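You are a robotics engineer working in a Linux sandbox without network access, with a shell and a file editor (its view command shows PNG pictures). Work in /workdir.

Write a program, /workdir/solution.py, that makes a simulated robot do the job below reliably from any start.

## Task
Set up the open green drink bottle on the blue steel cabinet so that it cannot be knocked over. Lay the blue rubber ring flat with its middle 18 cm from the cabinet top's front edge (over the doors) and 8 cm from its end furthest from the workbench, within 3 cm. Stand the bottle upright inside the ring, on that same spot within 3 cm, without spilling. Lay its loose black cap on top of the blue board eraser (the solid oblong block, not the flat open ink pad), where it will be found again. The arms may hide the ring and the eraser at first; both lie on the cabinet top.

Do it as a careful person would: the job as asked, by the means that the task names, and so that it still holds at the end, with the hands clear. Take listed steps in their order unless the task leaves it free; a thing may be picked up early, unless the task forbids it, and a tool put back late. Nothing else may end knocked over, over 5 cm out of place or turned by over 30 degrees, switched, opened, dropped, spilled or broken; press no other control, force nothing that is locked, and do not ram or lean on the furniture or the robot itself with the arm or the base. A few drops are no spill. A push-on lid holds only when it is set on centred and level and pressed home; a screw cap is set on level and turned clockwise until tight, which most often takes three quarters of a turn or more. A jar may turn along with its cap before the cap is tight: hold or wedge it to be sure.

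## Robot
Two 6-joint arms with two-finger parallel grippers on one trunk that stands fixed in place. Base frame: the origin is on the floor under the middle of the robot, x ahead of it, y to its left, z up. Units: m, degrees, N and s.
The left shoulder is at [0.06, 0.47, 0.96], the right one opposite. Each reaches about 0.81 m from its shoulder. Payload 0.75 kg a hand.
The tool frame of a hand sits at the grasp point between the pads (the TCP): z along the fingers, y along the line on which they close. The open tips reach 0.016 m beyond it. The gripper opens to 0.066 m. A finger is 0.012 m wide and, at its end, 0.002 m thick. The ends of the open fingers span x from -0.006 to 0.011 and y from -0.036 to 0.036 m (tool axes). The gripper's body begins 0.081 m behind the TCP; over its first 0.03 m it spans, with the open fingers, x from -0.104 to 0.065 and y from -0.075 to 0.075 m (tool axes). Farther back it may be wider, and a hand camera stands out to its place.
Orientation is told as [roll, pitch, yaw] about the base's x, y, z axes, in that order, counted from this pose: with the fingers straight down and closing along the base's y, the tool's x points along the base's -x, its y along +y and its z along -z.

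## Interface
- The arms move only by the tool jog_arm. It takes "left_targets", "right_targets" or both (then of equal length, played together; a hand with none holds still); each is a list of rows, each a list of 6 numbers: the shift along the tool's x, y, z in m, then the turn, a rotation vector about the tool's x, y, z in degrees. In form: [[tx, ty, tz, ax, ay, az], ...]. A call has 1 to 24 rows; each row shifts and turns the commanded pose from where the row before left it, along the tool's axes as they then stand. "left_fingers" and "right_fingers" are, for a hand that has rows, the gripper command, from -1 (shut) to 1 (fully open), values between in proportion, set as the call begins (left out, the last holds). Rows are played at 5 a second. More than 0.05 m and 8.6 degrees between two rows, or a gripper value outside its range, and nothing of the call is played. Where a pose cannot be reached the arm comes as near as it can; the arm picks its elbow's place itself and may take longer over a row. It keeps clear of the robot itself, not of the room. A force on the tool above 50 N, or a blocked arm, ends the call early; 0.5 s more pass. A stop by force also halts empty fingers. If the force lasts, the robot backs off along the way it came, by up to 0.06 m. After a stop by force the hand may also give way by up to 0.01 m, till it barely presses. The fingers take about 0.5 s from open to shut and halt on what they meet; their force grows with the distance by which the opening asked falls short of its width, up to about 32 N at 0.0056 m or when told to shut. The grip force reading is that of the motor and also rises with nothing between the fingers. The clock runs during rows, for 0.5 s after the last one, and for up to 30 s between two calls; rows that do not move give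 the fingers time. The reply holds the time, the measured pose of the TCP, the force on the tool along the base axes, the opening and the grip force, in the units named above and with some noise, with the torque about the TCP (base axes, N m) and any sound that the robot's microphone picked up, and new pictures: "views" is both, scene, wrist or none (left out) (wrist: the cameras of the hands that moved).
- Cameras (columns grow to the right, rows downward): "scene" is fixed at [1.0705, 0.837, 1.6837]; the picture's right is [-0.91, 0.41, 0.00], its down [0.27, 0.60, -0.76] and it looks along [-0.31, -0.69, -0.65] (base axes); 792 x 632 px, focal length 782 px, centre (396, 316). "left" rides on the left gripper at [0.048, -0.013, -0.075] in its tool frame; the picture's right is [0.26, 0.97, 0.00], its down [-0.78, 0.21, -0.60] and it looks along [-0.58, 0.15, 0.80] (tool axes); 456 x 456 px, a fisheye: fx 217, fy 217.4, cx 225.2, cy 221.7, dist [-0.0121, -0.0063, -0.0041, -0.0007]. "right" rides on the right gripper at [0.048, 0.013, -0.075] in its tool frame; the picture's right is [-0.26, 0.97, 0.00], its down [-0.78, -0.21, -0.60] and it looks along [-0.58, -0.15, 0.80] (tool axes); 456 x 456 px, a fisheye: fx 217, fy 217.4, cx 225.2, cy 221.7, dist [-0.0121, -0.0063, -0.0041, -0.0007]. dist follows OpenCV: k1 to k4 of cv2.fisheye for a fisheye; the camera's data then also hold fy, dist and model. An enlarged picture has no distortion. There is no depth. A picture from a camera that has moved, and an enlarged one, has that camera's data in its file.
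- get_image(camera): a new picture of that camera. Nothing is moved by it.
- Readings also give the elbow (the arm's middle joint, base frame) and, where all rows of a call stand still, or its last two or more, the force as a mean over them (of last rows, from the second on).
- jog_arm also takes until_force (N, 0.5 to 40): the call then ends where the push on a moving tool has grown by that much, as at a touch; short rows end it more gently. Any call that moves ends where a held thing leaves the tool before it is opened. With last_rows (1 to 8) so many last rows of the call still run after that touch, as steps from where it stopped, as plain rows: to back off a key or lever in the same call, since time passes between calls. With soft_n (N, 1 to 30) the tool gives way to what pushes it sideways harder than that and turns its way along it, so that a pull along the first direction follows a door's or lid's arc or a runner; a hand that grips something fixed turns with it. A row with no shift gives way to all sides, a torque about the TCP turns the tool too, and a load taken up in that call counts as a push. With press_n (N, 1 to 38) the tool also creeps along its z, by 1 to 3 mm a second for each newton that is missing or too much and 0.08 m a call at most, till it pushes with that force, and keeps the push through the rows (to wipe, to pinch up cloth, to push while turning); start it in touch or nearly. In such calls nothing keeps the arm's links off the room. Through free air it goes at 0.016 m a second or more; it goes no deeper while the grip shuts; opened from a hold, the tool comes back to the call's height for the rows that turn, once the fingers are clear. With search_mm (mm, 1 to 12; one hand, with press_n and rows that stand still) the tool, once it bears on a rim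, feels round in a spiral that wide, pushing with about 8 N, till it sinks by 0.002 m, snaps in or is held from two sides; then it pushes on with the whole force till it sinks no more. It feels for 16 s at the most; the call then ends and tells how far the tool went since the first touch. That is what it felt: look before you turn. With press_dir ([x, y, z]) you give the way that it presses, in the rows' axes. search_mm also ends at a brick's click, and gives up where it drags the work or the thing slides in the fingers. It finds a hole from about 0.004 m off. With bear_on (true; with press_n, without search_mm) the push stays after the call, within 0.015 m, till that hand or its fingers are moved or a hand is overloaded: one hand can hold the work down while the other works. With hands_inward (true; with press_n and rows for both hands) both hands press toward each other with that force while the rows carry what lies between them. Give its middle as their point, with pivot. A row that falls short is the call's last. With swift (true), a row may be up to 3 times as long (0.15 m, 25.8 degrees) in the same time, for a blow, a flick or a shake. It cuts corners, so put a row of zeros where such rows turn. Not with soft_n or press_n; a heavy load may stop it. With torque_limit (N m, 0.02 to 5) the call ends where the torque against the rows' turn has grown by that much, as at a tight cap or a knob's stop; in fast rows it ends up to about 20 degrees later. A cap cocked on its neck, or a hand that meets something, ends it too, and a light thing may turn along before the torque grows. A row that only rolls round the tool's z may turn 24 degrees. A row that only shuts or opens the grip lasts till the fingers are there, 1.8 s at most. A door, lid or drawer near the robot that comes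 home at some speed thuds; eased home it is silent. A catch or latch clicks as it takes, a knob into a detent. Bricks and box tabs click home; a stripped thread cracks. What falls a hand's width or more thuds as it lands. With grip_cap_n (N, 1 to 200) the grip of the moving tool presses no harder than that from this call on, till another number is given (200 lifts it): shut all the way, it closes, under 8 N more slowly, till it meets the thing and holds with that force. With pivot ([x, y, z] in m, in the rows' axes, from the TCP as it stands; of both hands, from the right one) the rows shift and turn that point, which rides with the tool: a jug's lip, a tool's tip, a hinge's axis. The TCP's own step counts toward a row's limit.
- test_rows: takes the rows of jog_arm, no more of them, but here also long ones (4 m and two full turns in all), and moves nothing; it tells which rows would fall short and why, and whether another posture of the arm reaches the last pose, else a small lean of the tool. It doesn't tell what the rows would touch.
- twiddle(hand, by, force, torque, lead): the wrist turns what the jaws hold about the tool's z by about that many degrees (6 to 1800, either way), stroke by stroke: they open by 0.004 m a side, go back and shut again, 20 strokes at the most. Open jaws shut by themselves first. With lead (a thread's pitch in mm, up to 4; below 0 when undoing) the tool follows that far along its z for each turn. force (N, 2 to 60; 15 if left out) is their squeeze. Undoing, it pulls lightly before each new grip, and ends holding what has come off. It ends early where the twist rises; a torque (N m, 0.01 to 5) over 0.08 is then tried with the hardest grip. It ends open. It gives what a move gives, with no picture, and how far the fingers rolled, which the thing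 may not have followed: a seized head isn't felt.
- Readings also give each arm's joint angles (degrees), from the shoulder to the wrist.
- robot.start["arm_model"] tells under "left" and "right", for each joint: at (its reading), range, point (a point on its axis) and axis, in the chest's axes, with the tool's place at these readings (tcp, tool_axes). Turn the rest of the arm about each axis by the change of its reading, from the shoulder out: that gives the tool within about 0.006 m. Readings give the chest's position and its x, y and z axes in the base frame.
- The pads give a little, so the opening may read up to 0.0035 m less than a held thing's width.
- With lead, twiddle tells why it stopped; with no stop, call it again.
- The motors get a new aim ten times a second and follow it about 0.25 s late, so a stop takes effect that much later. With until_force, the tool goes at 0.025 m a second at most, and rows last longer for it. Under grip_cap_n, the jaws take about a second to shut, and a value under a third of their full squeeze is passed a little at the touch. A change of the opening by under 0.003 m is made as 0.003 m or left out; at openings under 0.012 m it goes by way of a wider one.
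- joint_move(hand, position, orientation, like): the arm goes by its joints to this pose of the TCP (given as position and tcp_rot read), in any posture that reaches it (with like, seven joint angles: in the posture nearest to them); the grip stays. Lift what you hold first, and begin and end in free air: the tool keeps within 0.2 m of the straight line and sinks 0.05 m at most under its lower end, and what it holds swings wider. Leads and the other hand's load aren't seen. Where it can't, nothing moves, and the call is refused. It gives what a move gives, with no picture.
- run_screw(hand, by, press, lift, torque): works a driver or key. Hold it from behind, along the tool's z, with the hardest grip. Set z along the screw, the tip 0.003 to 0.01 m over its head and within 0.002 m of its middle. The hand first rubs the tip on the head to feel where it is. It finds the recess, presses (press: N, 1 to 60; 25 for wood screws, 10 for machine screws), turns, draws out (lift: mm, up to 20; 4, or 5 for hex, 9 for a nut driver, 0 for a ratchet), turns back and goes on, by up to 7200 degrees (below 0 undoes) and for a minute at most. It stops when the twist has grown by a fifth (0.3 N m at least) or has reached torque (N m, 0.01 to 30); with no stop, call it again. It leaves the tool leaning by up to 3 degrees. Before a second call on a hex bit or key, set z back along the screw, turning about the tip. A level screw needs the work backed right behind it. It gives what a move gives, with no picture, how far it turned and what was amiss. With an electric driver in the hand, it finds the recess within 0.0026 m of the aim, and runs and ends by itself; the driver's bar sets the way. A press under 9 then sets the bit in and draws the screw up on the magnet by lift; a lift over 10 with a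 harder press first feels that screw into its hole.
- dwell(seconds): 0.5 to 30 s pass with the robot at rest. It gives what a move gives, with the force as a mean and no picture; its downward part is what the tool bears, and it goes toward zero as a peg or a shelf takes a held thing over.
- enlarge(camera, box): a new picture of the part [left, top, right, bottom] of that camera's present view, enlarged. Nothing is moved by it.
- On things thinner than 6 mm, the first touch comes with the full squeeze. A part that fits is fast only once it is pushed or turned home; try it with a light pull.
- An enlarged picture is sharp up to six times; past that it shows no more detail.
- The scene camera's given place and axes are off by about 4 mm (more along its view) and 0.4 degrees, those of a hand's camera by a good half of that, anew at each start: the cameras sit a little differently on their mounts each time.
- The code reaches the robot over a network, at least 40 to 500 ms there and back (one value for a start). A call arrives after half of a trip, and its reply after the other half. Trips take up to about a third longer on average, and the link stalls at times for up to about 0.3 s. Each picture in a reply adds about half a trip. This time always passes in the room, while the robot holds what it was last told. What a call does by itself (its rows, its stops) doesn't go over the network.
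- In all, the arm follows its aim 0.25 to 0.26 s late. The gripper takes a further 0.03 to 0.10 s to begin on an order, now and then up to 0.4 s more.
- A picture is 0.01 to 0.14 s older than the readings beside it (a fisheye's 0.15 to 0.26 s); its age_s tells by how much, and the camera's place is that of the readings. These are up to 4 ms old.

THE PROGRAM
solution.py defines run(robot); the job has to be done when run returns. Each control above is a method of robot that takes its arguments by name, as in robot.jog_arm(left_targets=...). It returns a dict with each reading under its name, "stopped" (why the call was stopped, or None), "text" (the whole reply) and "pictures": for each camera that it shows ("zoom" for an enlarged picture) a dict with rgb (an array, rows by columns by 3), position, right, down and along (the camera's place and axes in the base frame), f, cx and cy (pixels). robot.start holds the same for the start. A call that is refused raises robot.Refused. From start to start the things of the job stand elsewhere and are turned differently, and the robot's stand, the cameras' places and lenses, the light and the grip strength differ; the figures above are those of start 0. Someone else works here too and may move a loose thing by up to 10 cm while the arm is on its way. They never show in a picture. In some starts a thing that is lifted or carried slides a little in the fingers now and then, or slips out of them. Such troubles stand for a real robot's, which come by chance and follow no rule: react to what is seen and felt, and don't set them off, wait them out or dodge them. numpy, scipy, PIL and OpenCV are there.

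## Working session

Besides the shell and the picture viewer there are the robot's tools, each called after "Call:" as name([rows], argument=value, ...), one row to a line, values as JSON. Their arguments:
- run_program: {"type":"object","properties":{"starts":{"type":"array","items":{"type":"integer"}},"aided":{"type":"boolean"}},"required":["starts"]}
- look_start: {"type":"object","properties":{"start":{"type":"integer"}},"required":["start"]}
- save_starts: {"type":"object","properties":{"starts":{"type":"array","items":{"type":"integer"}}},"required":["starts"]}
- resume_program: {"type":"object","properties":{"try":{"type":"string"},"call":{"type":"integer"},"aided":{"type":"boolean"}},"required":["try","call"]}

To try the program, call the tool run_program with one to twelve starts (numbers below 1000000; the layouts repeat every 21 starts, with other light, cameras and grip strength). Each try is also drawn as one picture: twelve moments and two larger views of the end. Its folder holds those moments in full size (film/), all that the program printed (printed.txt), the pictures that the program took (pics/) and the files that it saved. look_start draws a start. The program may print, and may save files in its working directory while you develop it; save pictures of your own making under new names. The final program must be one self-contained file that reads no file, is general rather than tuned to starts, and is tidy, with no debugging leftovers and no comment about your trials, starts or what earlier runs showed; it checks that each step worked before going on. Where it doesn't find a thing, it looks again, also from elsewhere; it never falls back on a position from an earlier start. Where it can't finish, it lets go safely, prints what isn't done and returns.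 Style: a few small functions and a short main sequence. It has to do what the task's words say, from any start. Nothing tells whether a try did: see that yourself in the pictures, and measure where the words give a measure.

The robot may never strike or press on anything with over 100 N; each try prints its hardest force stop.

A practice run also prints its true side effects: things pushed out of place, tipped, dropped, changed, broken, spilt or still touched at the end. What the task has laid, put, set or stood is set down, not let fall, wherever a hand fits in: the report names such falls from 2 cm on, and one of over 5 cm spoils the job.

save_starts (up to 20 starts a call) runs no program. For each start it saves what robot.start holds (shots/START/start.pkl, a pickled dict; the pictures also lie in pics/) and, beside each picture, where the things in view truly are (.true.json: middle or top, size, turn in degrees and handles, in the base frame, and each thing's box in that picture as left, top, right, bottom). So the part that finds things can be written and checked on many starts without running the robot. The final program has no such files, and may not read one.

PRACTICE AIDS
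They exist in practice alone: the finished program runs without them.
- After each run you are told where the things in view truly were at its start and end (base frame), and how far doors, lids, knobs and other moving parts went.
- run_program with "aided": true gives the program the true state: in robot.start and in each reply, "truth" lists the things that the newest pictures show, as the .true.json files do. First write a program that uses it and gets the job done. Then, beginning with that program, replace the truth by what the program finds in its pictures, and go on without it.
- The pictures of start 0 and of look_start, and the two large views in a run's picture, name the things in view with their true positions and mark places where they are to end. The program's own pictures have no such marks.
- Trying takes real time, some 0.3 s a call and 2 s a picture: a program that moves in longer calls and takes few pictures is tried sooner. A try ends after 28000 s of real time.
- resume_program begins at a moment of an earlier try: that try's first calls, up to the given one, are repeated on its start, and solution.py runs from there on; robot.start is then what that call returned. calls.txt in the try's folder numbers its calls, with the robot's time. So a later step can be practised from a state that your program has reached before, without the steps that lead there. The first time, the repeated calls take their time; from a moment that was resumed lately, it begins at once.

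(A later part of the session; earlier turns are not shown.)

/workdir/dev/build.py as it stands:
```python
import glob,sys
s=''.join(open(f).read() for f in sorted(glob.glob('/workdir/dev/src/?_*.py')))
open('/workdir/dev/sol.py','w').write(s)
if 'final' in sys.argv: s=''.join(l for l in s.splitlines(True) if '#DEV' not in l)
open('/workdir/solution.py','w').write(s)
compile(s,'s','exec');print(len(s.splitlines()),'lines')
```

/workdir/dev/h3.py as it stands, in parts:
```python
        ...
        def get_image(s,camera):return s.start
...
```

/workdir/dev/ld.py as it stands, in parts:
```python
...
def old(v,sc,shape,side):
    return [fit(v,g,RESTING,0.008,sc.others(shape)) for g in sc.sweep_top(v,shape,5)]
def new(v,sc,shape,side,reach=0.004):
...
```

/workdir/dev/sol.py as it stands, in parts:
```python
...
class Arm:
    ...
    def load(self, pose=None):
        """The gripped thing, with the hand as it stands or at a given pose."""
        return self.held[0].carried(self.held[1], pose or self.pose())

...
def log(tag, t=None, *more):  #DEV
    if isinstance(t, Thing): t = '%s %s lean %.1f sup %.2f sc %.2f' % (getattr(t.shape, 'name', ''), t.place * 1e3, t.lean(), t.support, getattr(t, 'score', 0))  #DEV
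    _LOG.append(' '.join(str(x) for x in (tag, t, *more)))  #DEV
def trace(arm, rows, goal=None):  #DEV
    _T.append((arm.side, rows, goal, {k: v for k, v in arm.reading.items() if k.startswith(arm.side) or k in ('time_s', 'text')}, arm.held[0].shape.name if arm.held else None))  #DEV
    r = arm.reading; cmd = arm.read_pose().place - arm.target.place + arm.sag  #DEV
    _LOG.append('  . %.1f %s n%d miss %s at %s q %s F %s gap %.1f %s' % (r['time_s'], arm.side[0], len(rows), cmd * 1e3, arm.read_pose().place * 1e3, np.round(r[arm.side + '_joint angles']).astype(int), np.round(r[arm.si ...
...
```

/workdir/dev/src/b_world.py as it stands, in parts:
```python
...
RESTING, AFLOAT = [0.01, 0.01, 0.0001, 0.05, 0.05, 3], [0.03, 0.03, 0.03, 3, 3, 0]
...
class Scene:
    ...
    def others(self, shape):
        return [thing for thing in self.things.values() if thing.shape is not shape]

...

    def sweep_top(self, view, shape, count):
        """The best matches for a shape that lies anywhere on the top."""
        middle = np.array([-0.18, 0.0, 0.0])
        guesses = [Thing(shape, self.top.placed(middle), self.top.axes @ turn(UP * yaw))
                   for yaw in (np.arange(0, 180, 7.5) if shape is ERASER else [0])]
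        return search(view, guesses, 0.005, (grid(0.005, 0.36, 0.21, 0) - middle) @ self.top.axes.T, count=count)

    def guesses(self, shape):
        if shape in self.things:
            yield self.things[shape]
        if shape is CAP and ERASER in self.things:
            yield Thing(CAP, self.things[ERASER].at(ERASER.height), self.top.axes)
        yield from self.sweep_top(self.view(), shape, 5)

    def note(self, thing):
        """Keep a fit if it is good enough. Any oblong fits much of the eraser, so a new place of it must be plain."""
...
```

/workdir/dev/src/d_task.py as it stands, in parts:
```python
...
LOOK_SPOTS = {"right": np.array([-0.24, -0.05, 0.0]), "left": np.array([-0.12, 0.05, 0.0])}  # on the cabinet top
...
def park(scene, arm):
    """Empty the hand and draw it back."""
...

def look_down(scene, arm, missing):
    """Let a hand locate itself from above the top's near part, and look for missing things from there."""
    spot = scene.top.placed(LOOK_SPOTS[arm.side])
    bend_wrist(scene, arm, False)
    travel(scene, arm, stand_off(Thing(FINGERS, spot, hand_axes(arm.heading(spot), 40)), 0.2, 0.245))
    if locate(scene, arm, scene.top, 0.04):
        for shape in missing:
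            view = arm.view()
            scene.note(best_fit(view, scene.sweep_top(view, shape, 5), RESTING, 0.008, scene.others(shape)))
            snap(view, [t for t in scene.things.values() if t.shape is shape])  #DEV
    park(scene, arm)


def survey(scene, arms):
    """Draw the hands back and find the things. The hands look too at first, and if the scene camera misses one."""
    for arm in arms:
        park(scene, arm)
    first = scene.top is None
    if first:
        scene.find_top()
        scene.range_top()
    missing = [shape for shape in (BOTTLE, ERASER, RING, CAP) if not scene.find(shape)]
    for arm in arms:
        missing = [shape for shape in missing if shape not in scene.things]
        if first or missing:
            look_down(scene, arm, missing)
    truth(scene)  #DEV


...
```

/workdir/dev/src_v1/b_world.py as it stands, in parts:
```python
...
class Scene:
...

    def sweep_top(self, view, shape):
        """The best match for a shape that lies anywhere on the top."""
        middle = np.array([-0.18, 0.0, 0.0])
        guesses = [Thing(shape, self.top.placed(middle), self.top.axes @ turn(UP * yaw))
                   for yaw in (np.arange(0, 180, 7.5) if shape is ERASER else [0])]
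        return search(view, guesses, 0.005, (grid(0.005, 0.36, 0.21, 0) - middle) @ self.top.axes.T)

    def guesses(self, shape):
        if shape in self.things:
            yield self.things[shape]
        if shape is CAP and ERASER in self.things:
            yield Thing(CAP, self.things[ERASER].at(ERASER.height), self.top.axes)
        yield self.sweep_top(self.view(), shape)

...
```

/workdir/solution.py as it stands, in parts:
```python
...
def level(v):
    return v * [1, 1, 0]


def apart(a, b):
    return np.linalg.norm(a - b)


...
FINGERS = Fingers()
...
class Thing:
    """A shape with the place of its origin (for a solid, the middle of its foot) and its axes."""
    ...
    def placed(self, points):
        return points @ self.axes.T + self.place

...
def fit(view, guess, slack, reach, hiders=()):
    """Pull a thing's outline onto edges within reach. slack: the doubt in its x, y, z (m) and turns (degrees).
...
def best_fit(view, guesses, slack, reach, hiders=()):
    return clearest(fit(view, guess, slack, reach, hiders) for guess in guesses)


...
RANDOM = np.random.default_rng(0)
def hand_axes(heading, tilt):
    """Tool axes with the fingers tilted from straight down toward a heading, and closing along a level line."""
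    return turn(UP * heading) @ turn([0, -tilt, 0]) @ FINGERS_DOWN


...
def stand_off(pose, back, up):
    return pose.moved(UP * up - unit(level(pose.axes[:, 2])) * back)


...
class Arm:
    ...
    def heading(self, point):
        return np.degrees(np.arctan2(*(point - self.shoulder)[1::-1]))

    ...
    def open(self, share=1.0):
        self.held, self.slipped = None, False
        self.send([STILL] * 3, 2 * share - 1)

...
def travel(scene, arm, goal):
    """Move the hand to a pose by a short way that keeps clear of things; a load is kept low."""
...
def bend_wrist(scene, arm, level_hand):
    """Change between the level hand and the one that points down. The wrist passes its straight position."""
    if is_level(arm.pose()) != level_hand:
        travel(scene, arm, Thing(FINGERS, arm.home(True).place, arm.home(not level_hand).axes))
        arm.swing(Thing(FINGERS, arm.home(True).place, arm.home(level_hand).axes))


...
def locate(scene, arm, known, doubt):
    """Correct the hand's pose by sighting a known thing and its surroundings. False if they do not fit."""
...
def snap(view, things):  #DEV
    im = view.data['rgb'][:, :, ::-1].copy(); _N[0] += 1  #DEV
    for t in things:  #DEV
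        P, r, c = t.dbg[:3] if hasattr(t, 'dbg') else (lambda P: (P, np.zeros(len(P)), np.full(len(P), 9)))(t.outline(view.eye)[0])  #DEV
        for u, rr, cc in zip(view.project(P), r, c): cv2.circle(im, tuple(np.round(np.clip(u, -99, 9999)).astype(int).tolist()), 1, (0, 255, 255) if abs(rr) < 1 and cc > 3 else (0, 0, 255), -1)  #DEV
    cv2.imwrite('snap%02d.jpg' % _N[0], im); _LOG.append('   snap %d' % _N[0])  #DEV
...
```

```bash
cd /workdir/dev; python3 - <<'E'
p='src/d_task.py';s=open(p).read()
old=s[s.index('def look_down'):s.index('def survey')]
new='''def look_down(scene, arm, missing):
    """Let a hand locate itself from above the top's near part. It looks for missing things from ever new places."""
    spot = scene.top.placed(LOOK_SPOTS[arm.side] + level(RANDOM.uniform(-0.04, 0.04, 3)) * bool(missing))
    bend_wrist(scene, arm, False)
    travel(scene, arm, stand_off(Thing(FINGERS, spot, hand_axes(arm.heading(spot), 40)), 0.2, 0.245))
    if locate(scene, arm, scene.top, 0.04):
        for shape in missing:
            view = arm.view()
            nearby = [guess for guess in scene.sweep_top(view, shape) if apart(guess.place, view.eye) < 0.6]
            if nearby:
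                scene.note(best_fit(view, nearby, RESTING, 0.006, scene.others(shape)))
            snap(view, [t for t in scene.things.values() if t.shape is shape])  #DEV
    park(scene, arm)


'''
s=s.replace(old,new);open(p,'w').write(s)
p='src/b_world.py';s=open(p).read()
s=s.replace("def sweep_top(self, view, shape, count):","def sweep_top(self, view, shape):").replace("self.top.axes.T, count=count)","self.top.axes.T, count=5)").replace("self.sweep_top(self.view(), shape, 5)","self.sweep_top(self.view(), shape)")
open(p,'w').write(s)
s=open('ld.py').read()
s=s.replace("fit(v,g,RESTING,0.008,sc.others(shape)) for g in sc.sweep_top(v,shape,5)]","fit(v,g,RESTING,0.006,sc.others(shape)) for g in sc.sweep_top(v,shape) if apart(g.place,v.eye)<.6]")
open('ld.py','w').write(s)
E
python3 build.py; time python3 ld.py old eraser,ring,cap,bottle; cat test_hide.txt >> ../solution.py
```

```text
1135 lines
eraser r 31 74 91 50 76 46 82 0 45 78 86 67 73 84 0 81 0 58 0 90 89 58 87 65
eraser l 88 91 92 87 70 92/71(28) 85 76 82 91/65(32) 92/61(30) 91/65(30) 91/60(28) 89/63(31) 72 91 73 84 86 87 75 92 89 93/71(26)
ring r 80 85 86 71 84 87 85 92 86 83 76 86 85 84 86 88 86 85 85 86 87 79 89 87
ring l 88 88 93 83 33 85 75 87 93 85 93 86 93 75 85 84 86 88 91 90 86 91 89 85
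cap r 89/60(147) 97 95 87/78(108) 90 94 0 92/67(120) 100 88 81 94 88 95 0 92 90 89/75(154) 44 95 91 88 98 94
cap l 92 92 97 93 90 97 89 89 96 93 94 97 94 89 94 94 96 93/72(400) 96 98 94 96 95 95
bottle r 75 77 78 65 88 64 71 71 76 75 70 70 83 77 66 79 70 84 0 71 74 68 82 71
bottle l 77 62 76 84 68 73 59 67 86 87 77 74 77 70 71 90 86 82 76 88 69 77 86 81
real	2m28.607s
user	4m33.524s
sys	0m16.279s
```

Call:
run_program(starts=[13,14,16,17], aided=true)

```text
start 13: the program ran to its end; ended at 818 s after 533 calls; force stops 0; side effects: bottle tipped; bottle/cap on the floor; spilled 250 ml or g; bottle was dropped, not set down; something was spilt; drink bottle was let fall 3 cm into its place; picture: runs/025_start13/film.png
truly, at the start (base frame, m): ball ring middle [0.708, -0.141, 0.911], turned 33.0 degrees; steel cabinet top top [0.831, 0.048, 0.9], turned -141.0 degrees; drink bottle middle [0.451, -0.012, 0.994], turned -52.0 degrees; lid middle [0.553, 0.058, 0.908], turned 129.0 degrees; board eraser middle [0.714, 0.098, 0.915], turned 53.0 degrees
truly, at the end (base frame, m): ball ring middle [0.572, -0.103, 0.911], turned 55.0 degrees; steel cabinet top top [0.831, 0.048, 0.9], turned -141.0 degrees; drink bottle middle [0.518, 0.032, 0.936], turned -69.0 degrees; board eraser middle [0.714, 0.098, 0.915], turned 53.0 degrees
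Trouble: the bottle has slid in the fingers
Trouble: the right arm was stopped: stopped in row 2 (right hand): the held thing left the tool; the commanded pose is now the measured one
Trouble: the right arm was stopped: stopped in row 3 (right hand): the held thing left the tool; the commanded pose is now the measured one
Trouble: the right arm was stopped: stopped in row 3 (right hand): the held thing left the tool; the commanded pose is now the measured one
Trouble: the bottle is not to be seen
Trouble: the bottle is not to be seen
Trouble: the bottle is not to be seen
Trouble: the bottle is not to be seen
Trouble: the bottle is not to be seen
Trouble: the bottle is not to be seen
Trouble: the bottle is not to be seen
Not done: standing the bottle in the ring; laying the cap on the eraser

start 14: the program ran to its end; ended at 776 s after 445 calls; force stops 0; side effects: none; picture: runs/025_start14/film.png
truly, at the start (base frame, m): ball ring middle [0.66, -0.113, 0.918], turned 137.0 degrees; steel cabinet top top [0.801, 0.166, 0.908], turned -133.0 degrees; drink bottle middle [0.48, 0.056, 1.002], turned 138.0 degrees; lid middle [0.524, 0.137, 0.916], turned 137.0 degrees; board eraser middle [0.697, 0.136, 0.923], turned -101.0 degrees
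truly, at the end (base frame, m): ball ring middle [0.568, -0.017, 0.918], turned 155.0 degrees; steel cabinet top top [0.801, 0.166, 0.908], turned -133.0 degrees; drink bottle middle [0.568, -0.018, 1.002], turned 128.0 degrees; lid middle [0.524, 0.137, 0.916], turned 137.0 degrees; board eraser middle [0.697, 0.136, 0.923], turned -101.0 degrees
Trouble: the eraser is not to be seen
Trouble: the eraser is not to be seen
Trouble: the eraser is not to be seen
Trouble: the eraser is not to be seen
Trouble: the eraser is not to be seen
Trouble: the eraser is not to be seen
Trouble: the eraser is not to be seen
Trouble: the eraser is not to be seen
Trouble: the eraser is not to be seen
Trouble: the eraser is not to be seen
Not done: laying the cap on the eraser

start 16: the program ran to its end; ended at 729 s after 385 calls; force stops 0; side effects: none; picture: runs/025_start16/film.png
truly, at the start (base frame, m): ball ring middle [0.593, -0.026, 0.903], turned 46.0 degrees; steel cabinet top top [0.739, 0.25, 0.893], turned -131.0 degrees; drink bottle middle [0.394, 0.142, 0.986], turned -55.0 degrees; lid middle [0.463, 0.212, 0.9], turned 139.0 degrees; board eraser middle [0.686, 0.148, 0.907], turned 144.0 degrees
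truly, at the end (base frame, m): ball ring middle [0.507, 0.063, 0.903], turned 105.0 degrees; steel cabinet top top [0.739, 0.25, 0.893], turned -131.0 degrees; drink bottle middle [0.508, 0.062, 0.986], turned -66.0 degrees; lid middle [0.691, 0.147, 0.93], turned 128.0 degrees; board eraser middle [0.689, 0.146, 0.907], turned 144.0 degrees
Trouble: the ring is no longer where it was
Trouble: the right arm was stopped: stopped in row 5 (right hand): the held thing left the tool; the commanded pose is now the measured one
Trouble: the bottle has slid in the fingers
Done.

start 17: the program ran to its end; ended at 869 s after 407 calls; force stops 0; side effects: none; picture: runs/025_start17/film.png
truly, at the start (base frame, m): ball ring middle [0.628, -0.063, 0.914], turned 134.0 degrees; steel cabinet top top [0.792, 0.189, 0.903], turned -136.0 degrees; drink bottle middle [0.425, 0.088, 0.997], turned -45.0 degrees; lid middle [0.514, 0.176, 0.911], turned 134.0 degrees; board eraser middle [0.646, 0.202, 0.918], turned 160.0 degrees
truly, at the end (base frame, m): ball ring middle [0.55, 0.019, 0.914], turned 144.0 degrees; steel cabinet top top [0.792, 0.189, 0.903], turned -136.0 degrees; drink bottle middle [0.551, 0.018, 0.997], turned -59.0 degrees; lid middle [0.651, 0.198, 0.941], turned 142.0 degrees; board eraser middle [0.648, 0.201, 0.918], turned 160.0 degrees
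Trouble: the eraser is not to be seen
Trouble: the eraser is not to be seen
Trouble: the eraser is not to be seen
Trouble: the eraser is not to be seen
Trouble: the eraser is not to be seen
Trouble: the eraser is not to be seen
Trouble: the eraser is not to be seen
Trouble: the eraser is not to be seen
Trouble: the eraser is not to be seen
Not done: laying the cap on the eraser
```

```bash
cd /workdir/dev; python3 build.py; awk '/^bcost/{p=1} /^travel/&&t{p=0;t=0} /TROUBLE/{t=1} p' ../runs/025_start13/log.txt | grep -v "snap\|mount" | awk '/^at grasp/{q=1} /^bcost/{q=0;print "-----"} q' | cut -c1-210 | head -120
```

```text
1135 lines
-----
at grasp [-0.3  0.9  0.4]
   truth ring [-296.3   45.6   11. ] t0 ttle [-333.1  192.5   94. ] t0 lid [-209.8  182.7    8. ] t0 aser [-59.5 112.5  15. ] t0
  . 189.5 r n6 miss [-0.8  1.5  0. ] at [ 469.9  -31.4 1074.4] q [ 47  19   0 105   1 -39   9] F [-8 -9  0] gap 52.5 
gap 0.0525
  . 191.0 r n5 miss [ 1.5  1.1 -2.9] at [ 471.4  -30.3 1087.5] q [ 47  18   0 104   1 -36   9] F [ 1  0 -8] gap 52.8 
held bottle [453.7 -15.6 896.8] lean 0.2 sup 0.90 sc 0.45 vs expected [  0.4  -1.5 -13.2] top [-336.6  189.1   -0.1]
   truth ring [-296.3   45.6   11. ] t0 ttle [-332.9  191.1   94. ] t0 lid [-209.8  182.7    8. ] t0 aser [-59.5 112.5  15. ] t0
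TROUBLE the bottle has slid in the fingers
held bottle [453.6 -16.1 896.5] lean 0.2 sup 0.88 sc 0.00 vs expected [-0.2 -0.5 -0.3] top [-337.1  188.8   -0.4]
   truth ring [-296.3   45.6   11. ] t0 ttle [-332.9  191.1   94. ] t0 lid [-209.8  182.7    8. ] t0 aser [-59.5 112.5  15. ] t0
held bottle [453.6 -16.1 896.5] lean 0.2 sup 0.88 sc 0.00 vs expected [ 0. -0.  0.] top [-337.1  188.8   -0.4]
   truth ring [-296.3   45.6   11. ] t0 ttle [-332.9  191.1   94. ] t0 lid [-209.8  182.7    8. ] t0 aser [-59.5 112.5  15. ] t0
held bottle [453.6 -16.2 896.5] lean 0.2 sup 0.88 sc 0.00 vs expected [-0. -0. -0.] top [-337.1  188.8   -0.4]
   truth ring [-296.3   45.6   11. ] t0 ttle [-332.9  191.1   94. ] t0 lid [-209.8  182.7    8. ] t0 aser [-59.5 112.5  15. ] t0
  . 194.8 r n2 miss [ 1.5 -0.3 -6.2] at [ 472.5  -28.7 1089.7] q [ 47  18   0 103   1 -35   9] F [-1 -3 -7] gap 50.8 
  . 195.8 r n2 miss [ 1.3  0.2 -6.6] at [ 472.3  -28.2 1089.3] q [ 47  17   0 103   1 -34   9] F [ 1 -1 -9] gap 50.8 
  . 197.6 r n2 miss [-1.1  0.  12.7] at [ 469.9  -28.4 1108.6] q [ 47  16   0 102   1 -34   9] F [0 1 1] gap 0.0 stopped in row 2 (right hand): the held thing left the tool; the commanded pose is now the measur
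TROUBLE the right arm was stopped: stopped in row 2 (right hand): the held thing left the tool; the commanded pose is now the measured one
  . 199.1 r n3 miss [-0.1  0.1  0. ] at [ 469.8  -28.3 1108.6] q [ 47  16   0 102   1 -34   9] F [-2  0  0] gap 65.8 
  . 202.1 r n12 miss [-0.9 -3.3 10.2] at [ 440.2  -59.4 1163.8] q [ 48   5   0 108   2 -30   8] F [12 11 -2] gap 65.8 
-----
at grasp [-0.5 -0.9  0.7]
   truth ring [-296.3   45.6   11. ] t0 ttle [-332.3  191.9   94. ] t0 lid [-209.8  182.7    8. ] t0 aser [-59.5 112.5  15. ] t0
  . 291.5 r n6 miss [0.4 0.3 0.5] at [ 471.9  -33.5 1075.1] q [ 47  19   0 105   0 -39  10] F [-8 -9  2] gap 52.5 
gap 0.0525
  . 293.1 r n5 miss [  1.    1.3 -12.1] at [ 472.9  -32.2 1079. ] q [ 47  18   0 104   0 -36  10] F [  0   0 -15] gap 52.5 
  . 294.1 r n2 miss [ 0.3  0.6 -4.5] at [ 472.2  -32.9 1086.6] q [ 47  17   0 104   0 -36  10] F [  0   1 -15] gap 52.5 
held bottle [454.  -15.9 909.1] lean 1.2 sup 0.86 sc 0.00 vs expected [ 1.5 -0.3  0.7] top [-336.6  188.7   12.2]
   truth ring [-296.3   45.6   11. ] t0 ttle [-332.8  189.7  106. ] t1 lid [-209.8  182.7    8. ] t0 aser [-59.5 112.5  15. ] t0
held bottle [454.1 -15.9 909.3] lean 1.2 sup 0.87 sc 0.00 vs expected [0.  0.  0.2] top [-336.5  188.6   12.4]
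   truth ring [-296.3   45.6   11. ] t0 ttle [-332.8  189.7  106. ] t1 lid [-209.8  182.7    8. ] t0 aser [-59.5 112.5  15. ] t0
  . 296.7 r n3 miss [-1.3 -1.4 14.6] at [ 469.6  -34.2 1114. ] q [ 47  15   0 103   0 -34   9] F [2 0 1] gap 0.0 stopped in row 3 (right hand): the held thing left the tool; the commanded pose is now the measur
TROUBLE the right arm was stopped: stopped in row 3 (right hand): the held thing left the tool; the commanded pose is now the measured one
  . 298.3 r n3 miss [0. 0. 0.] at [ 469.6  -34.2 1114. ] q [ 47  15   0 103   0 -34   9] F [ 0 -1  0] gap 65.8 
  . 301.3 r n12 miss [ 0.  -1.8 10.3] at [ 440.8  -63.7 1169.3] q [ 47   4   0 108   1 -30   9] F [12 12 -2] gap 65.8 
-----
at grasp [0.7 0.7 1. ]
   truth ring [-296.3   45.6   11. ] t0 ttle [-346.1  187.6   94. ] t0 lid [-209.8  182.7    8. ] t0 aser [-59.5 112.5  15. ] t0
  . 390.0 r n6 miss [0.  1.8 0.2] at [ 463.8  -43.9 1074.3] q [ 46  17   0 109   0 -40  10] F [-9 -7  1] gap 51.4 
gap 0.0514
  . 391.6 r n5 miss [  1.    1.6 -13.3] at [ 464.8  -42.3 1077. ] q [ 46  16   0 108   0 -36  10] F [  0   0 -16] gap 51.4 
  . 392.8 r n3 miss [ 0.9  1.1 -6.4] at [ 464.7  -42.8 1083.9] q [ 46  15   0 108   0 -37  10] F [  2   2 -14] gap 51.4 
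  . 393.8 r n2 miss [-0.2  0.2 -0.7] at [ 463.6  -43.7 1089.6] q [ 47  15   0 108   0 -37  10] F [  4   2 -12] gap 51.4 
held bottle [448.6 -27.3 913.1] lean 0.1 sup 0.89 sc 0.00 vs expected [2.7 0.9 0.9] top [-348.   183.2   16.2]
   truth ring [-296.3   45.6   11. ] t0 ttle [-345.1  185.6  110. ] t0 lid [-209.8  182.7    8. ] t0 aser [-59.5 112.5  15. ] t0
held bottle [448.7 -27.1 913.3] lean 0.1 sup 0.88 sc 0.00 vs expected [0.1 0.3 0.2] top [-347.8  183.4   16.4]
   truth ring [-296.3   45.6   11. ] t0 ttle [-345.1  185.6  110. ] t0 lid [-209.8  182.7    8. ] t0 aser [-59.5 112.5  15. ] t0
  . 396.5 r n3 miss [-1.2 -0.3 11.2] at [ 462.2  -44.  1111.6] q [ 47  13   0 106   0 -35  10] F [0 0 0] gap 0.0 stopped in row 3 (right hand): the held thing left the tool; the commanded pose is now the measur
TROUBLE the right arm was stopped: stopped in row 3 (right hand): the held thing left the tool; the commanded pose is now the measured one
  . 398.1 r n3 miss [-0.2  0.1  0. ] at [ 462.   -43.9 1111.6] q [ 47  13   0 106   0 -35  10] F [ 0 -1  0] gap 65.8 
  . 401.0 r n12 miss [-0.7 -3.1  9. ] at [ 432.5  -74.8 1165.6] q [ 47   2   0 111   0 -30  10] F [12 12 -2] gap 65.8 
```

View /workdir/runs/025_start13/film.png

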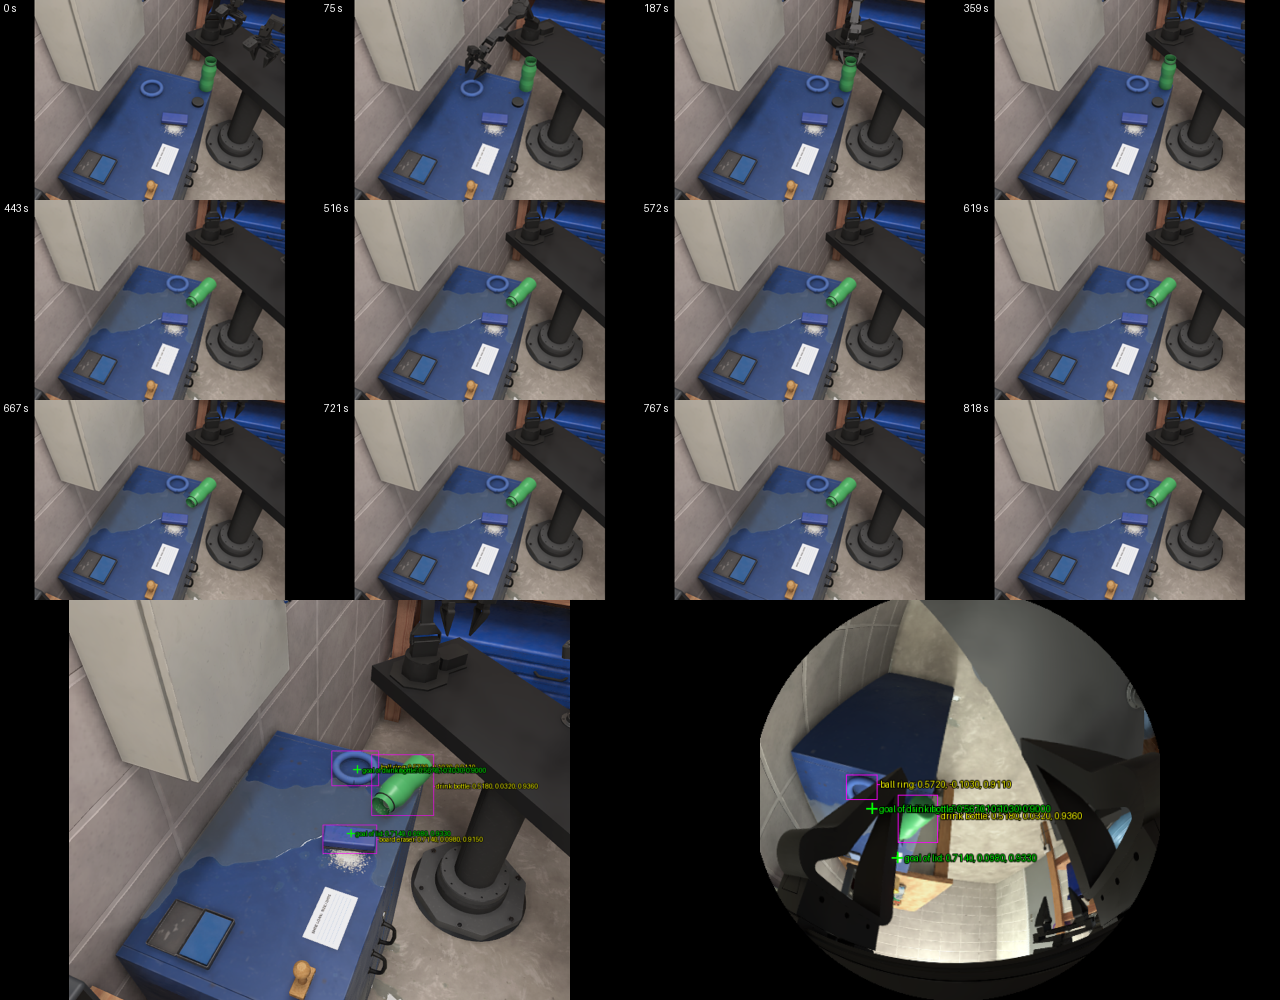

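```bash
cd /workdir/dev; cat > grips.py <<'E'
import sys,glob,pickle,re,os,numpy as np
def nums(s): return np.array(re.findall(r'-?\d+\.?\d*(?:e[-+]\d+)?',s),float)
for d in sorted(glob.glob(f'../runs/{sys.argv[1]}_start*')):
    if not os.path.exists(d+'/trace.pkl'): continue
    T=pickle.load(open(d+'/trace.pkl','rb'));eps=[];cur=None
    for t in T:
        if len(t)<5: break
        side,rows,goal,r,held=t
        if held: 
            if cur is None or cur[0]!=held: cur=[held];eps.append(cur)
            cur.append((r[side+'_finger_gap']*1e3,r[side+'_grip_force'],r[side+'_position'][2]*1e3,'left the tool' in r['text']))
        else: cur=None
    L=open(d+'/log.txt').read().splitlines()
    sl=[nums(l.split('expected')[1])[2] for l in L if l.startswith('held') and 'expected' in l]
    o=[]
    for e in eps:
        out=[i for i,x in enumerate(e[1:]) if x[3]]
        if e[0]=='bottle' or out: o.append('%s g%.1f-%.1f F%.0f%s'%(e[0][0],e[1][0],min([x[0] for x in e[1:] if x[0]>10] or [0]),e[1][1],' OUT@%d dz%.0f'%(out[0],e[1+out[0]][2]-e[1][2]) if out else ''))
    print(d[8:],' | '.join(o),' slides',[round(s) for s in sl if s<-2.5] or '')
E
python3 grips.py '0[12][0-9]' > g.txt; wc -l g.txt; grep -c OUT g.txt; grep "OUT\|\[" g.txt; echo; grep "^02[345]" g.txt
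```

```text
104 g.txt
6
012_start12 b g51.5-49.5 F32  slides [-6]
012_start13 b g51.8-51.8 F28  slides [-7]
012_start16 b g51.5-51.5 F0 OUT@1 dz5 | b g51.2-51.2 F0 OUT@1 dz4 | b g51.2-50.9 F33  slides [-18, -20]
013_start13 b g52.2-51.8 F28  slides [-4]
017_start40 r g13.1-10.1 F21 OUT@0 dz0 | b g51.9-51.9 F32  slides 
018_start38 b g52.0-51.8 F28  slides [-5]
019_start50 b g52.2-52.2 F21  slides [-7]
021_start48 r g22.4-22.4 F25 OUT@1 dz8 | r g22.4-22.4 F25 OUT@1 dz11 | b g51.2-50.1 F32  slides 
021_start49 b g51.5-50.3 F26  slides [-3]
021_start60 b g52.5-51.9 F33  slides [-6]
021_start61 b g52.4-50.9 F0 | b g52.1-51.9 F32  slides [-12, -3]
021_start63 b g51.2-51.2 F26  slides [-3]
021_start64 b g51.7-50.0 F23  slides [-10]
023_start111 r g22.4-22.4 F25 OUT@2 dz13 | b g52.8-52.5 F30  slides [-4]
023_start114 b g51.8-51.1 F33  slides [-3]
024_start14 b g52.0-51.7 F25 | b g52.0-52.0 F26  slides [-20]
025_start13 b g52.8-50.8 F0 OUT@3 dz21 | b g52.5-52.5 F28 OUT@2 dz35 | b g51.4-51.4 F28 OUT@3 dz35  slides [-13]
025_start16 r g0.0-0.0 F18 OUT@0 dz0 | b g51.8-49.8 F33 | b g51.7-51.5 F33  slides [-22]
025_start17 b g52.4-52.1 F20  slides [-4]

023_start105 b g52.2-51.9 F24  slides 
023_start106 b g51.8-51.5 F34  slides 
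023_start107 b g52.5-52.5 F33  slides 
023_start108 b g52.5-52.5 F23  slides 
023_start109 b g52.5-51.2 F20  slides 
023_start110 b g52.6-52.5 F28  slides 
023_start111 r g22.4-22.4 F25 OUT@2 dz13 | b g52.8-52.5 F30  slides [-4]
023_start112 b g51.9-51.9 F20  slides 
023_start113 b g52.4-52.4 F24  slides 
023_start114 b g51.8-51.1 F33  slides [-3]
023_start115 b g52.1-52.1 F33  slides 
023_start116 b g52.6-52.6 F29  slides 
024_start12 b g51.5-51.5 F33  slides 
024_start13 b g52.5-52.5 F28  slides 
024_start14 b g52.0-51.7 F25 | b g52.0-52.0 F26  slides [-20]
024_start15 b g52.4-52.4 F20  slides 
025_start13 b g52.8-50.8 F0 OUT@3 dz21 | b g52.5-52.5 F28 OUT@2 dz35 | b g51.4-51.4 F28 OUT@3 dz35  slides [-13]
025_start14 b g52.4-52.0 F26  slides 
025_start16 r g0.0-0.0 F18 OUT@0 dz0 | b g51.8-49.8 F33 | b g51.7-51.5 F33  slides [-22]
025_start17 b g52.4-52.1 F20  slides [-4]
```

```bash
cd /workdir/dev; grep -n "" ../runs/025_start13/calls.txt | awk '{print}' | cut -c1-170 | sed -n '1,2p'; python3 - <<'E'
import re
for l in open('../runs/025_start13/calls.txt'):
    m=re.findall(r'\d+\.?\d*',l)
    if len(m)>1 and (288<float(m[1])<300 or 387<float(m[1])<400): print(l[:230].rstrip())
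E
echo; awk '/^at grasp/{q=1} /^bcost/||/^travel/{q=0} q' ../runs/025_start16/log.txt | grep -v snap | cut -c1-190 | head -48; echo; awk '/^at grasp/{q=1} /^bcost/||/^travel/{q=0} q' ../runs/012_start16/log.txt | grep -v snap | cut -c1-190 | sed -n 7,50p
```

```text
1:1 1.5 s joint_move
2:2 3.1 s joint_move
177 289.1 s jog_arm
178 289.2 s get_image
179 289.3 s enlarge
180 289.5 s get_image
181 291.5 s jog_arm
182 293.1 s jog_arm
183 294.1 s jog_arm
184 294.1 s enlarge
185 294.4 s get_image
186 294.5 s enlarge
187 294.8 s get_image
188 296.7 s jog_arm
189 298.3 s jog_arm
240 387.6 s jog_arm
241 387.7 s get_image
242 387.8 s enlarge
243 388.0 s get_image
244 390.0 s jog_arm
245 391.6 s jog_arm
246 392.8 s jog_arm
247 393.8 s jog_arm
248 393.9 s enlarge
249 394.1 s get_image
250 394.2 s enlarge
251 394.5 s get_image
252 396.5 s jog_arm
253 398.1 s jog_arm

at grasp [ 1.1  0.1 -0.2]
   truth ring [-308.3 -140.8   10. ] t0 ttle [-307.8  189.5   93. ] t0 lid [-209.8  183.4    7. ] t0 aser [-111.8  -26.9   14. ] t0
  . 172.8 r n6 miss [ 1.6 -0.1  1.3] at [612.9 -33.7 912. ] q [40 52  0 46 -6 40 10] F [-3 -3  2] gap 20.5 
gap 0.0205
  . 175.4 r n5 miss [1.2 0.9 4.5] at [614.1 -32.8 932.5] q [39 51  0 44 -6 42 10] F [-10  -8  -3] gap 0.0 stopped in row 5 (right hand): the held thing left the tool; the commanded pose is n
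TROUBLE the right arm was stopped: stopped in row 5 (right hand): the held thing left the tool; the commanded pose is now the measured one
  . 177.6 r n3 miss [-0.5 -0.1 -0.4] at [613.6 -32.9 932.1] q [39 51  0 44 -6 42 10] F [-10  -8  -3] gap 40.0 
at grasp [ 1.3 -0.  -0. ]
   truth ring [-307.6 -141.5   10. ] t0 ttle [-307.8  189.5   93. ] t0 lid [-209.8  183.4    7. ] t0 aser [-111.8  -26.9   14. ] t0
  . 268.1 r n6 miss [2.1 0.3 1. ] at [614.4 -32.5 911.5] q [40 52  0 45 -7 40 10] F [-5 -5  2] gap 20.3 
gap 0.0203
  . 269.9 r n5 miss [1.9 0.8 3.3] at [616.3 -31.7 930.8] q [40 52  0 41 -6 44 10] F [-8 -8 -8] gap 20.3 
at grasp [1.2 0.1 0.8]
   truth ring [-293.3   52.4   10. ] t0 ttle [-307.8  189.5   93. ] t0 lid [-209.8  183.4    7. ] t0 aser [-111.8  -26.9   14. ] t0
  . 375.5 r n6 miss [ 1.4  0.1 -0.7] at [ 391.8  142.3 1063.6] q [ 62  36   0  78  -1 -31   2] F [ -9 -16   2] gap 51.8 
gap 0.0518
  . 377.2 r n4 miss [  0.1   0.7 -14.7] at [ 391.9  143.  1064.9] q [ 62  36   0  78  -1 -28   2] F [  0   1 -15] gap 51.8 
  . 379.0 r n3 miss [-0.9 -0.4  7.5] at [ 390.9  141.9 1087.1] q [ 61  34   0  77  -1 -29   2] F [-1  2 -3] gap 49.8 
  . 380.4 r n3 miss [ 0.2 -0.7  7.2] at [ 392.   141.6 1086.8] q [ 61  34   0  77  -2 -28   2] F [ -6 -11   5] gap 49.8 
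  . 381.9 r n3 miss [ 0.3 -0.7  7.2] at [ 392.1  141.6 1086.8] q [ 61  34   0  77  -2 -29   3] F [-3 -3  7] gap 49.8 
held bottle [379.5 127.6 895.4] lean 0.6 sup 0.91 sc 0.29 vs expected [ -3.3  -5.7 -22.1] top [-314.5  184.     1.2]
   truth ring [-293.3   52.4   10. ] t0 ttle [-312.3  187.    93. ] t0 lid [-209.8  183.4    7. ] t0 aser [-111.8  -26.9   14. ] t0
TROUBLE the bottle has slid in the fingers
held bottle [379.4 127.6 895.4] lean 0.6 sup 0.90 sc 0.00 vs expected [-0.  0. -0.] top [-314.5  184.     1.1]
   truth ring [-293.3   52.4   10. ] t0 ttle [-312.3  187.    93. ] t0 lid [-209.8  183.4    7. ] t0 aser [-111.8  -26.9   14. ] t0
held bottle [379.5 127.6 895.4] lean 0.6 sup 0.91 sc 0.00 vs expected [0. 0. 0.] top [-314.5  184.     1.2]
   truth ring [-293.3   52.4   10. ] t0 ttle [-312.3  187.    94. ] t0 lid [-209.8  183.4    7. ] t0 aser [-111.8  -26.9   14. ] t0
held bottle [379.4 127.5 895.4] lean 0.6 sup 0.90 sc 0.00 vs expected [-0.  -0.1 -0.1] top [-314.5  184.     1.1]
   truth ring [-293.3   52.4   10. ] t0 ttle [-312.3  187.    94. ] t0 lid [-209.8  183.4    7. ] t0 aser [-111.8  -26.9   14. ] t0
  . 390.1 r n4 miss [ 2.2 -0.2 -6.6] at [ 395.1  145.3 1087.1] q [ 61  35   0  76  -1 -27   2] F [-11 -21   0] gap 49.8 
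  . 391.6 r n3 miss [ 1.5  0.2 -6.6] at [ 394.4  145.7 1087.1] q [ 61  35   0  76   0 -27   1] F [ 4  3 -8] gap 49.8 
  . 392.9 r n2 miss [ 1.2  0.3 -6.6] at [ 394.1  145.8 1087.1] q [ 62  35   0  76   0 -27   1] F [ 2  2 -9] gap 49.8 
  . 394.2 r n2 miss [-1.   1.5 -5.9] at [ 391.9  147.  1087.8] q [ 62  35   0  76   0 -27   1] F [  1   3 -10] gap 49.8 
  . 396.9 r n9 miss [-1.9  0.3  8.7] at [ 391.   145.8 1087.4] q [ 62  36   0  76  -1 -30   2] F [2 4 6] gap 49.8 
held bottle [380.  133.9 895.7] lean 0.2 sup 0.90 sc 0.00 vs expected [-0.1 -0.8 -0.2] top [-309.4  187.8    1.5]
   truth ring [-293.3   52.4   10. ] t0 ttle [-308.5  190.3   94. ] t1 lid [-209.8  183.4    7. ] t0 aser [-111.8  -26.9   14. ] t0
  . 400.5 r n3 miss [-2.   0.3  8.7] at [ 390.9  145.8 1087.4] q [ 62  36   0  76  -1 -30   2] F [1 2 0] gap 65.8 
  . 404.2 r n14 miss [-0.5  0.4 11.3] at [ 371.8  110.8 1143.7] q [ 62  24   0  84  -1 -28   1] F [12 20 -1] gap 65.8 
at grasp [0.7 1.  0.7]
   truth ring [-293.3   52.4   10. ] t0 ttle [-307.8  190.9   93. ] t0 lid [-209.8  183.4    7. ] t0 aser [-111.8  -26.9   14. ] t0
  . 492.3 r n6 miss [-0.2  0.3  0.2] at [ 388.7  143.2 1064.6] q [ 62  36   0  79  -1 -31   2] F [3 9 3] gap 51.7 
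gap 0.0517
  . 494.2 r n5 miss [  0.4   1.2 -15.7] at [ 389.1  144.4 1064.9] q [ 62  36   0  78  -1 -28   2] F [ -1   1 -14] gap 51.7 
  . 495.7 r n3 miss [ 0.3  0.9 -6.7] at [ 389.   144.1 1073.9] q [ 62  35   0  78  -1 -28   2] F [  0   1 -13] gap 51.7 
  . 497.0 r n2 miss [ 0.2  0.8 -2.5] at [ 388.9  144.  1078.1] q [ 62  35   0  78  -1 -28   2] F [  2   4 -12] gap 51.7 
held bottle [379.5 135.5 909.7] lean 0.5 sup 0.90 sc 0.00 vs expected [-0.3  3.2  2. ] top [-308.7  189.2   15.5]
   truth ring [-293.3   52.4   10. ] t0 ttle [-307.7  192.3  107. ] t0 lid [-209.8  183.4    7. ] t0 aser [-111.8  -26.9   14. ] t0
held bottle [379.5 135.6 909.7] lean 0.5 sup 0.88 sc 0.00 vs expected [0.  0.1 0.1] top [-308.6  189.2   15.5]

at grasp [0.2 1.3 0. ]
   truth ring [-287.6   42.8   10. ] t0 ttle [-307.8  189.5   93. ] t0 lid [-209.8  183.4    7. ] t0 aser [-111.8  -26.9   14. ] t0
  . 109.5 r n6 miss [ 1.   0.1 -0.3] at [ 391.   142.6 1074.6] q [ 62  35   0  78   1 -28   1] F [ -8 -17   2] gap 51.2 
gap 0.0512
  . 111.4 r n5 miss [ 0.8  0.5 -2. ] at [ 391.8  143.1 1092.6] q [ 62  34   0  76   0 -24   1] F [-1  0 -8] gap 51.5 
find ring [505.4  52.2 895.2] lean 0.4 sup 0.87 sc 0.47 [-288.5   38.7    0. ]
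held bottle [381.3 131.4 895.4] lean 0.6 sup 0.92 sc 0.50 vs expected [  0.1   0.1 -17.8] top [-311.   184.2    0.2]
   truth ring [-287.6   42.8   10. ] t0 ttle [-307.9  188.1   93. ] t0 lid [-209.8  183.4    7. ] t0 aser [-111.8  -26.9   14. ] t0
  . 115.2 r n4 miss [  0.7  -0.5 -11.9] at [ 392.1  142.3 1097.6] q [ 62  33   0  76   0 -24   2] F [ 1 -1  0] gap 0.0 stopped in row 1 (right hand): the held thing left the tool; the comman
TROUBLE the right arm was stopped: stopped in row 1 (right hand): the held thing left the tool; the commanded pose is now the measured one
  . 117.1 r n3 miss [0.  0.  0.1] at [ 392.1  142.3 1097.7] q [ 62  33   0  76   0 -24   2] F [1 0 0] gap 65.9 
  . 120.6 r n13 miss [-1.6 -2.  11.7] at [ 371.6  105.1 1154.4] q [ 62  22   0  84   0 -22   1] F [10 21  1] gap 65.9 
at grasp [0.8 0.5 0.6]
   truth ring [-287.6   42.8   10. ] t0 ttle [-308.6  188.9   93. ] t0 lid [-209.8  183.4    7. ] t0 aser [-111.8  -26.9   14. ] t0
  . 153.2 r n6 miss [ 0.2  0.8 -0.5] at [ 391.   142.2 1074.3] q [ 62  35   0  78   1 -28   0] F [ -6 -13   2] gap 51.0 
gap 0.051
  . 155.1 r n5 miss [ 0.1  0.2 -0.1] at [ 391.1  142.4 1094.2] q [ 62  33   0  76   0 -24   1] F [-1  0 -9] gap 51.2 
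find ring [505.3  52.2 895.2] lean 0.4 sup 0.86 sc 0.48 [-288.5   38.8    0. ]
held bottle [380.2 129.2 895.6] lean 0.6 sup 0.92 sc 0.44 vs expected [ -0.6  -1.3 -19.5] top [-313.4  183.5    0.4]
   truth ring [-287.6   42.8   10. ] t0 ttle [-311.5  187.7   93. ] t0 lid [-209.8  183.4    7. ] t0 aser [-111.8  -26.9   14. ] t0
  . 158.9 r n4 miss [ -0.2  -0.9 -12.3] at [ 390.8  141.9 1098.7] q [ 62  33   0  76   0 -24   1] F [2 1 2] gap 0.0 stopped in row 1 (right hand): the held thing left the tool; the commanded
TROUBLE the right arm was stopped: stopped in row 1 (right hand): the held thing left the tool; the commanded pose is now the measured one
  . 160.8 r n3 miss [0. 0. 0.] at [ 390.8  141.9 1098.7] q [ 62  33   0  76   0 -24   1] F [0 0 0] gap 65.8 
  . 164.3 r n13 miss [-1.8 -2.3 11.6] at [ 370.1  104.3 1155.3] q [ 62  22   0  84   0 -22   1] F [10 21 -1] gap 65.8 
at grasp [ 0.8 -1.   0. ]
   truth ring [-287.6   42.8   10. ] t0 ttle [-311.5  187.7   93. ] t0 lid [-209.8  183.4    7. ] t0 aser [-111.8  -26.9   14. ] t0
  . 195.3 r n6 miss [ 0.6  0.  -0.4] at [ 391.4  138.1 1074.4] q [ 61  34   0  79   0 -28   1] F [ -7 -12   0] gap 51.2 
gap 0.0512
  . 197.2 r n5 miss [  0.6   2.  -15.4] at [ 392.   140.1 1079. ] q [ 61  34   0  78   0 -24   1] F [  0   2 -15] gap 51.2 
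  . 198.7 r n3 miss [ 0.3  1.1 -6.6] at [ 391.7  139.2 1087.8] q [ 61  33   0  77   0 -23   1] F [ -1   2 -14] gap 51.2 
  . 200.0 r n2 miss [ 0.1  1.  -2.7] at [ 391.5  139.1 1091.7] q [ 61  32   0  77   0 -22   1] F [  0   1 -14] gap 51.2 
find ring [505.3  52.1 895.3] lean 0.4 sup 0.86 sc 0.48 [-288.5   38.7    0. ]
held bottle [379.6 125.6 912.9] lean 2.0 sup 0.85 sc 0.55 vs expected [1.6 1.4 0.3] top [-316.7  181.6   17.6]
   truth ring [-287.6   42.8   10. ] t0 ttle [-312.4  185.6  111. ] t1 lid [-209.8  183.4    7. ] t0 aser [-111.8  -26.9   14. ] t0
  . 204.4 r n4 miss [0.9 0.4 0.3] at [ 388.2  133.9 1108.4] q [ 61  30   0  78  -1 -20   1] F [13 24 -7] gap 51.0 
held bottle [376.4 119.3 929.7] lean 2.2 sup 0.88 sc 0.60 vs expected [ 0.3 -0.1  0.1] top [-323.6  179.8   34.4]
   truth ring [-287.6   42.8   10. ] t0 ttle [-318.8  185.3  127. ] t2 lid [-209.8  183.4    7. ] t0 aser [-111.8  -26.9   14. ] t0
  . 209.1 r n9 miss [-1.1  0.4 -1.4] at [ 429.1  110.2 1106.9] q [ 57  30   0  77  -1 -18   2] F [ -2  -2 -12] gap 51.0 
  . 211.7 r n9 miss [-1.  -0.5  2.1] at [ 471.3   85.3 1110.2] q [ 53  31   0  76  -1 -18   1] F [-15 -18  -3] gap 51.0 
  . 214.2 r n8 miss [ 0.5 -1.2  1. ] at [ 514.8   60.5 1109. ] q [ 49  32   0  74   0 -19   0] F [-16 -18  -4] gap 51.0 
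held bottle [501.8  44.9 929. ] lean 2.2 sup 0.85 sc 0.54 vs expected [-0.5 -1.4 -1.3] top [-296.5   36.5   33.8]
   truth ring [-287.6   42.8   10. ] t0 ttle [-292.    41.7  127. ] t2 lid [-209.8  183.4    7. ] t0 aser [-111.8  -26.9   14. ] t0
  . 217.7 r n3 miss [ 0.9 -1.7  0.8] at [ 519.2   66.  1102. ] q [ 49  34   0  71   0 -16   1] F [-16 -20  -6] gap 51.0 
  . 219.0 r n2 miss [ 1.7 -1.5 -0. ] at [ 520.    66.2 1101.2] q [ 49  34   0  71   0 -16   0] F [-16 -20  -6] gap 51.0 
```

```bash
cd /workdir/dev; cat > mk_replay.py <<'E'
import sys,pickle
T=pickle.load(open('../runs/025_start13/trace.pkl','rb'))
t0,t1=float(sys.argv[1]),float(sys.argv[2]);mode=sys.argv[3]
R=[t[1] for t in T if t0<t[3]['time_s']<t1]
open('../solution.py','w').write('''import numpy as np,cv2
R=%r
MODE=%r
def show(tag,r):
    b=[t for t in r.get('truth',[]) if t['name']=='drink bottle']
    print(tag,r['time_s'],np.round(np.array(r['right_position'])*1e3,1),'gap',r['right_finger_gap'],'F',r['right_grip_force'],[(t['centre'],t.get('tilt')) for t in b],r['stopped'])
def run(robot):
    r=robot.start;show('start',r)
    if MODE!='same':
        share=(r['right_finger_gap']-float(MODE))/0.066
        r=robot.jog_arm(right_targets=[[0]*6],right_fingers=2*share-1);show('relax',r)
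    for rows in R:
        r=robot.jog_arm(right_targets=rows,views='scene');show('row',r)
    for i in range(3):
        r=robot.get_image(camera='scene');show('look',r)
    r=robot.dwell(seconds=1);r=robot.get_image(camera='scene');show('look',r)
'''%(R,mode))
import numpy as np
for r in R: print(np.round(np.array(r)*[1e3,1e3,1e3,1,1,1],1))
E
python3 mk_replay.py 395 397 same
```

```text
[[-5.5  1.1  0.7  0.1  0.  -0.1]
 [-5.1  1.   0.5  0.1  0.1 -0.1]
 [ 0.   0.   0.   0.   0.   0. ]]
```

Call:
resume_program(try="025_start13", call=251, aided=true)

```text
start 13: the program crashed; ended at 396 s after 2 calls; force stops 0; side effects: bottle is still touched; picture: runs/026_start13/film.png
truly, at the start (base frame, m): ball ring middle [0.708, -0.141, 0.911], turned 33.0 degrees; steel cabinet top top [0.831, 0.048, 0.9], turned -141.0 degrees; drink bottle middle [0.451, -0.012, 0.994], turned -52.0 degrees; lid middle [0.553, 0.058, 0.908], turned 129.0 degrees; board eraser middle [0.714, 0.098, 0.915], turned 53.0 degrees
truly, at the end (base frame, m): ball ring middle [0.572, -0.103, 0.911], turned 55.0 degrees; steel cabinet top top [0.831, 0.048, 0.9], turned -141.0 degrees; drink bottle middle [0.436, -0.028, 0.994], turned -64.0 degrees; lid middle [0.553, 0.058, 0.908], turned 129.0 degrees; board eraser middle [0.714, 0.098, 0.915], turned 53.0 degrees
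start 394.5 [ 463.4  -43.7 1089.8] gap 0.0514 F 27.8 [([0.446, -0.025, 1.01], 0)] None
row 395.8 [ 462.3  -44.  1111. ] gap 0.0427 F 0.1 [([0.468, -0.015, 0.997], 13)] None
Traceback (most recent call last):
  File "solution.py", line 15, in run
    r=robot.get_image(camera='scene');show('look',r)
                                      ~~~~^^^^^^^^^^
  File "solution.py", line 6, in show
    print(tag,r['time_s'],np.round(np.array(r['right_position'])*1e3,1),'gap',r['right_finger_gap'],'F',r['right_grip_force'],[(t['centre'],t.get('tilt')) for t in b],r['stopped'])
              ~^^^^^^^^^^
KeyError: 'time_s'
```

```bash
cd /workdir/dev; python3 - <<'E'
s=open('mk_replay.py').read()
s=s.replace("    print(tag,r['time_s']","    if 'time_s' not in r: return print(tag,[(t['centre'],t.get('tilt')) for t in b])\n    print(tag,r['time_s']")
open('mk_replay.py','w').write(s)
E
python3 mk_replay.py 395 397 0.006
```

```text
[[-5.5  1.1  0.7  0.1  0.  -0.1]
 [-5.1  1.   0.5  0.1  0.1 -0.1]
 [ 0.   0.   0.   0.   0.   0. ]]
```

Call:
resume_program(try="025_start13", call=251, aided=true)

```text
start 13: the program ran to its end; ended at 399 s after 7 calls; force stops 0; side effects: none; picture: runs/027_start13/film.png
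truly, at the start (base frame, m): ball ring middle [0.708, -0.141, 0.911], turned 33.0 degrees; steel cabinet top top [0.831, 0.048, 0.9], turned -141.0 degrees; drink bottle middle [0.451, -0.012, 0.994], turned -52.0 degrees; lid middle [0.553, 0.058, 0.908], turned 129.0 degrees; board eraser middle [0.714, 0.098, 0.915], turned 53.0 degrees
truly, at the end (base frame, m): ball ring middle [0.572, -0.103, 0.911], turned 55.0 degrees; steel cabinet top top [0.831, 0.048, 0.9], turned -141.0 degrees; drink bottle middle [0.442, -0.033, 0.994], turned -63.0 degrees; lid middle [0.553, 0.058, 0.908], turned 129.0 degrees; board eraser middle [0.714, 0.098, 0.915], turned 53.0 degrees
start 394.5 [ 463.4  -43.7 1089.8] gap 0.0514 F 27.8 [([0.446, -0.025, 1.01], 0)] None
relax 395.4 [ 463.4  -43.7 1089.8] gap 0.0514 F 27.5 [([0.446, -0.025, 1.01], 0)] None
row 397.3 [ 461.7  -44.9 1112.2] gap 0.0458 F 0.0 [([0.442, -0.033, 0.994], 0)] stopped in row 3 (right hand): the held thing left the tool; the commanded pose is now the measured one
look [([0.442, -0.033, 0.994], 0)]
look [([0.442, -0.033, 0.994], 0)]
look [([0.442, -0.033, 0.994], 0)]
look [([0.442, -0.033, 0.994], 0)]
```

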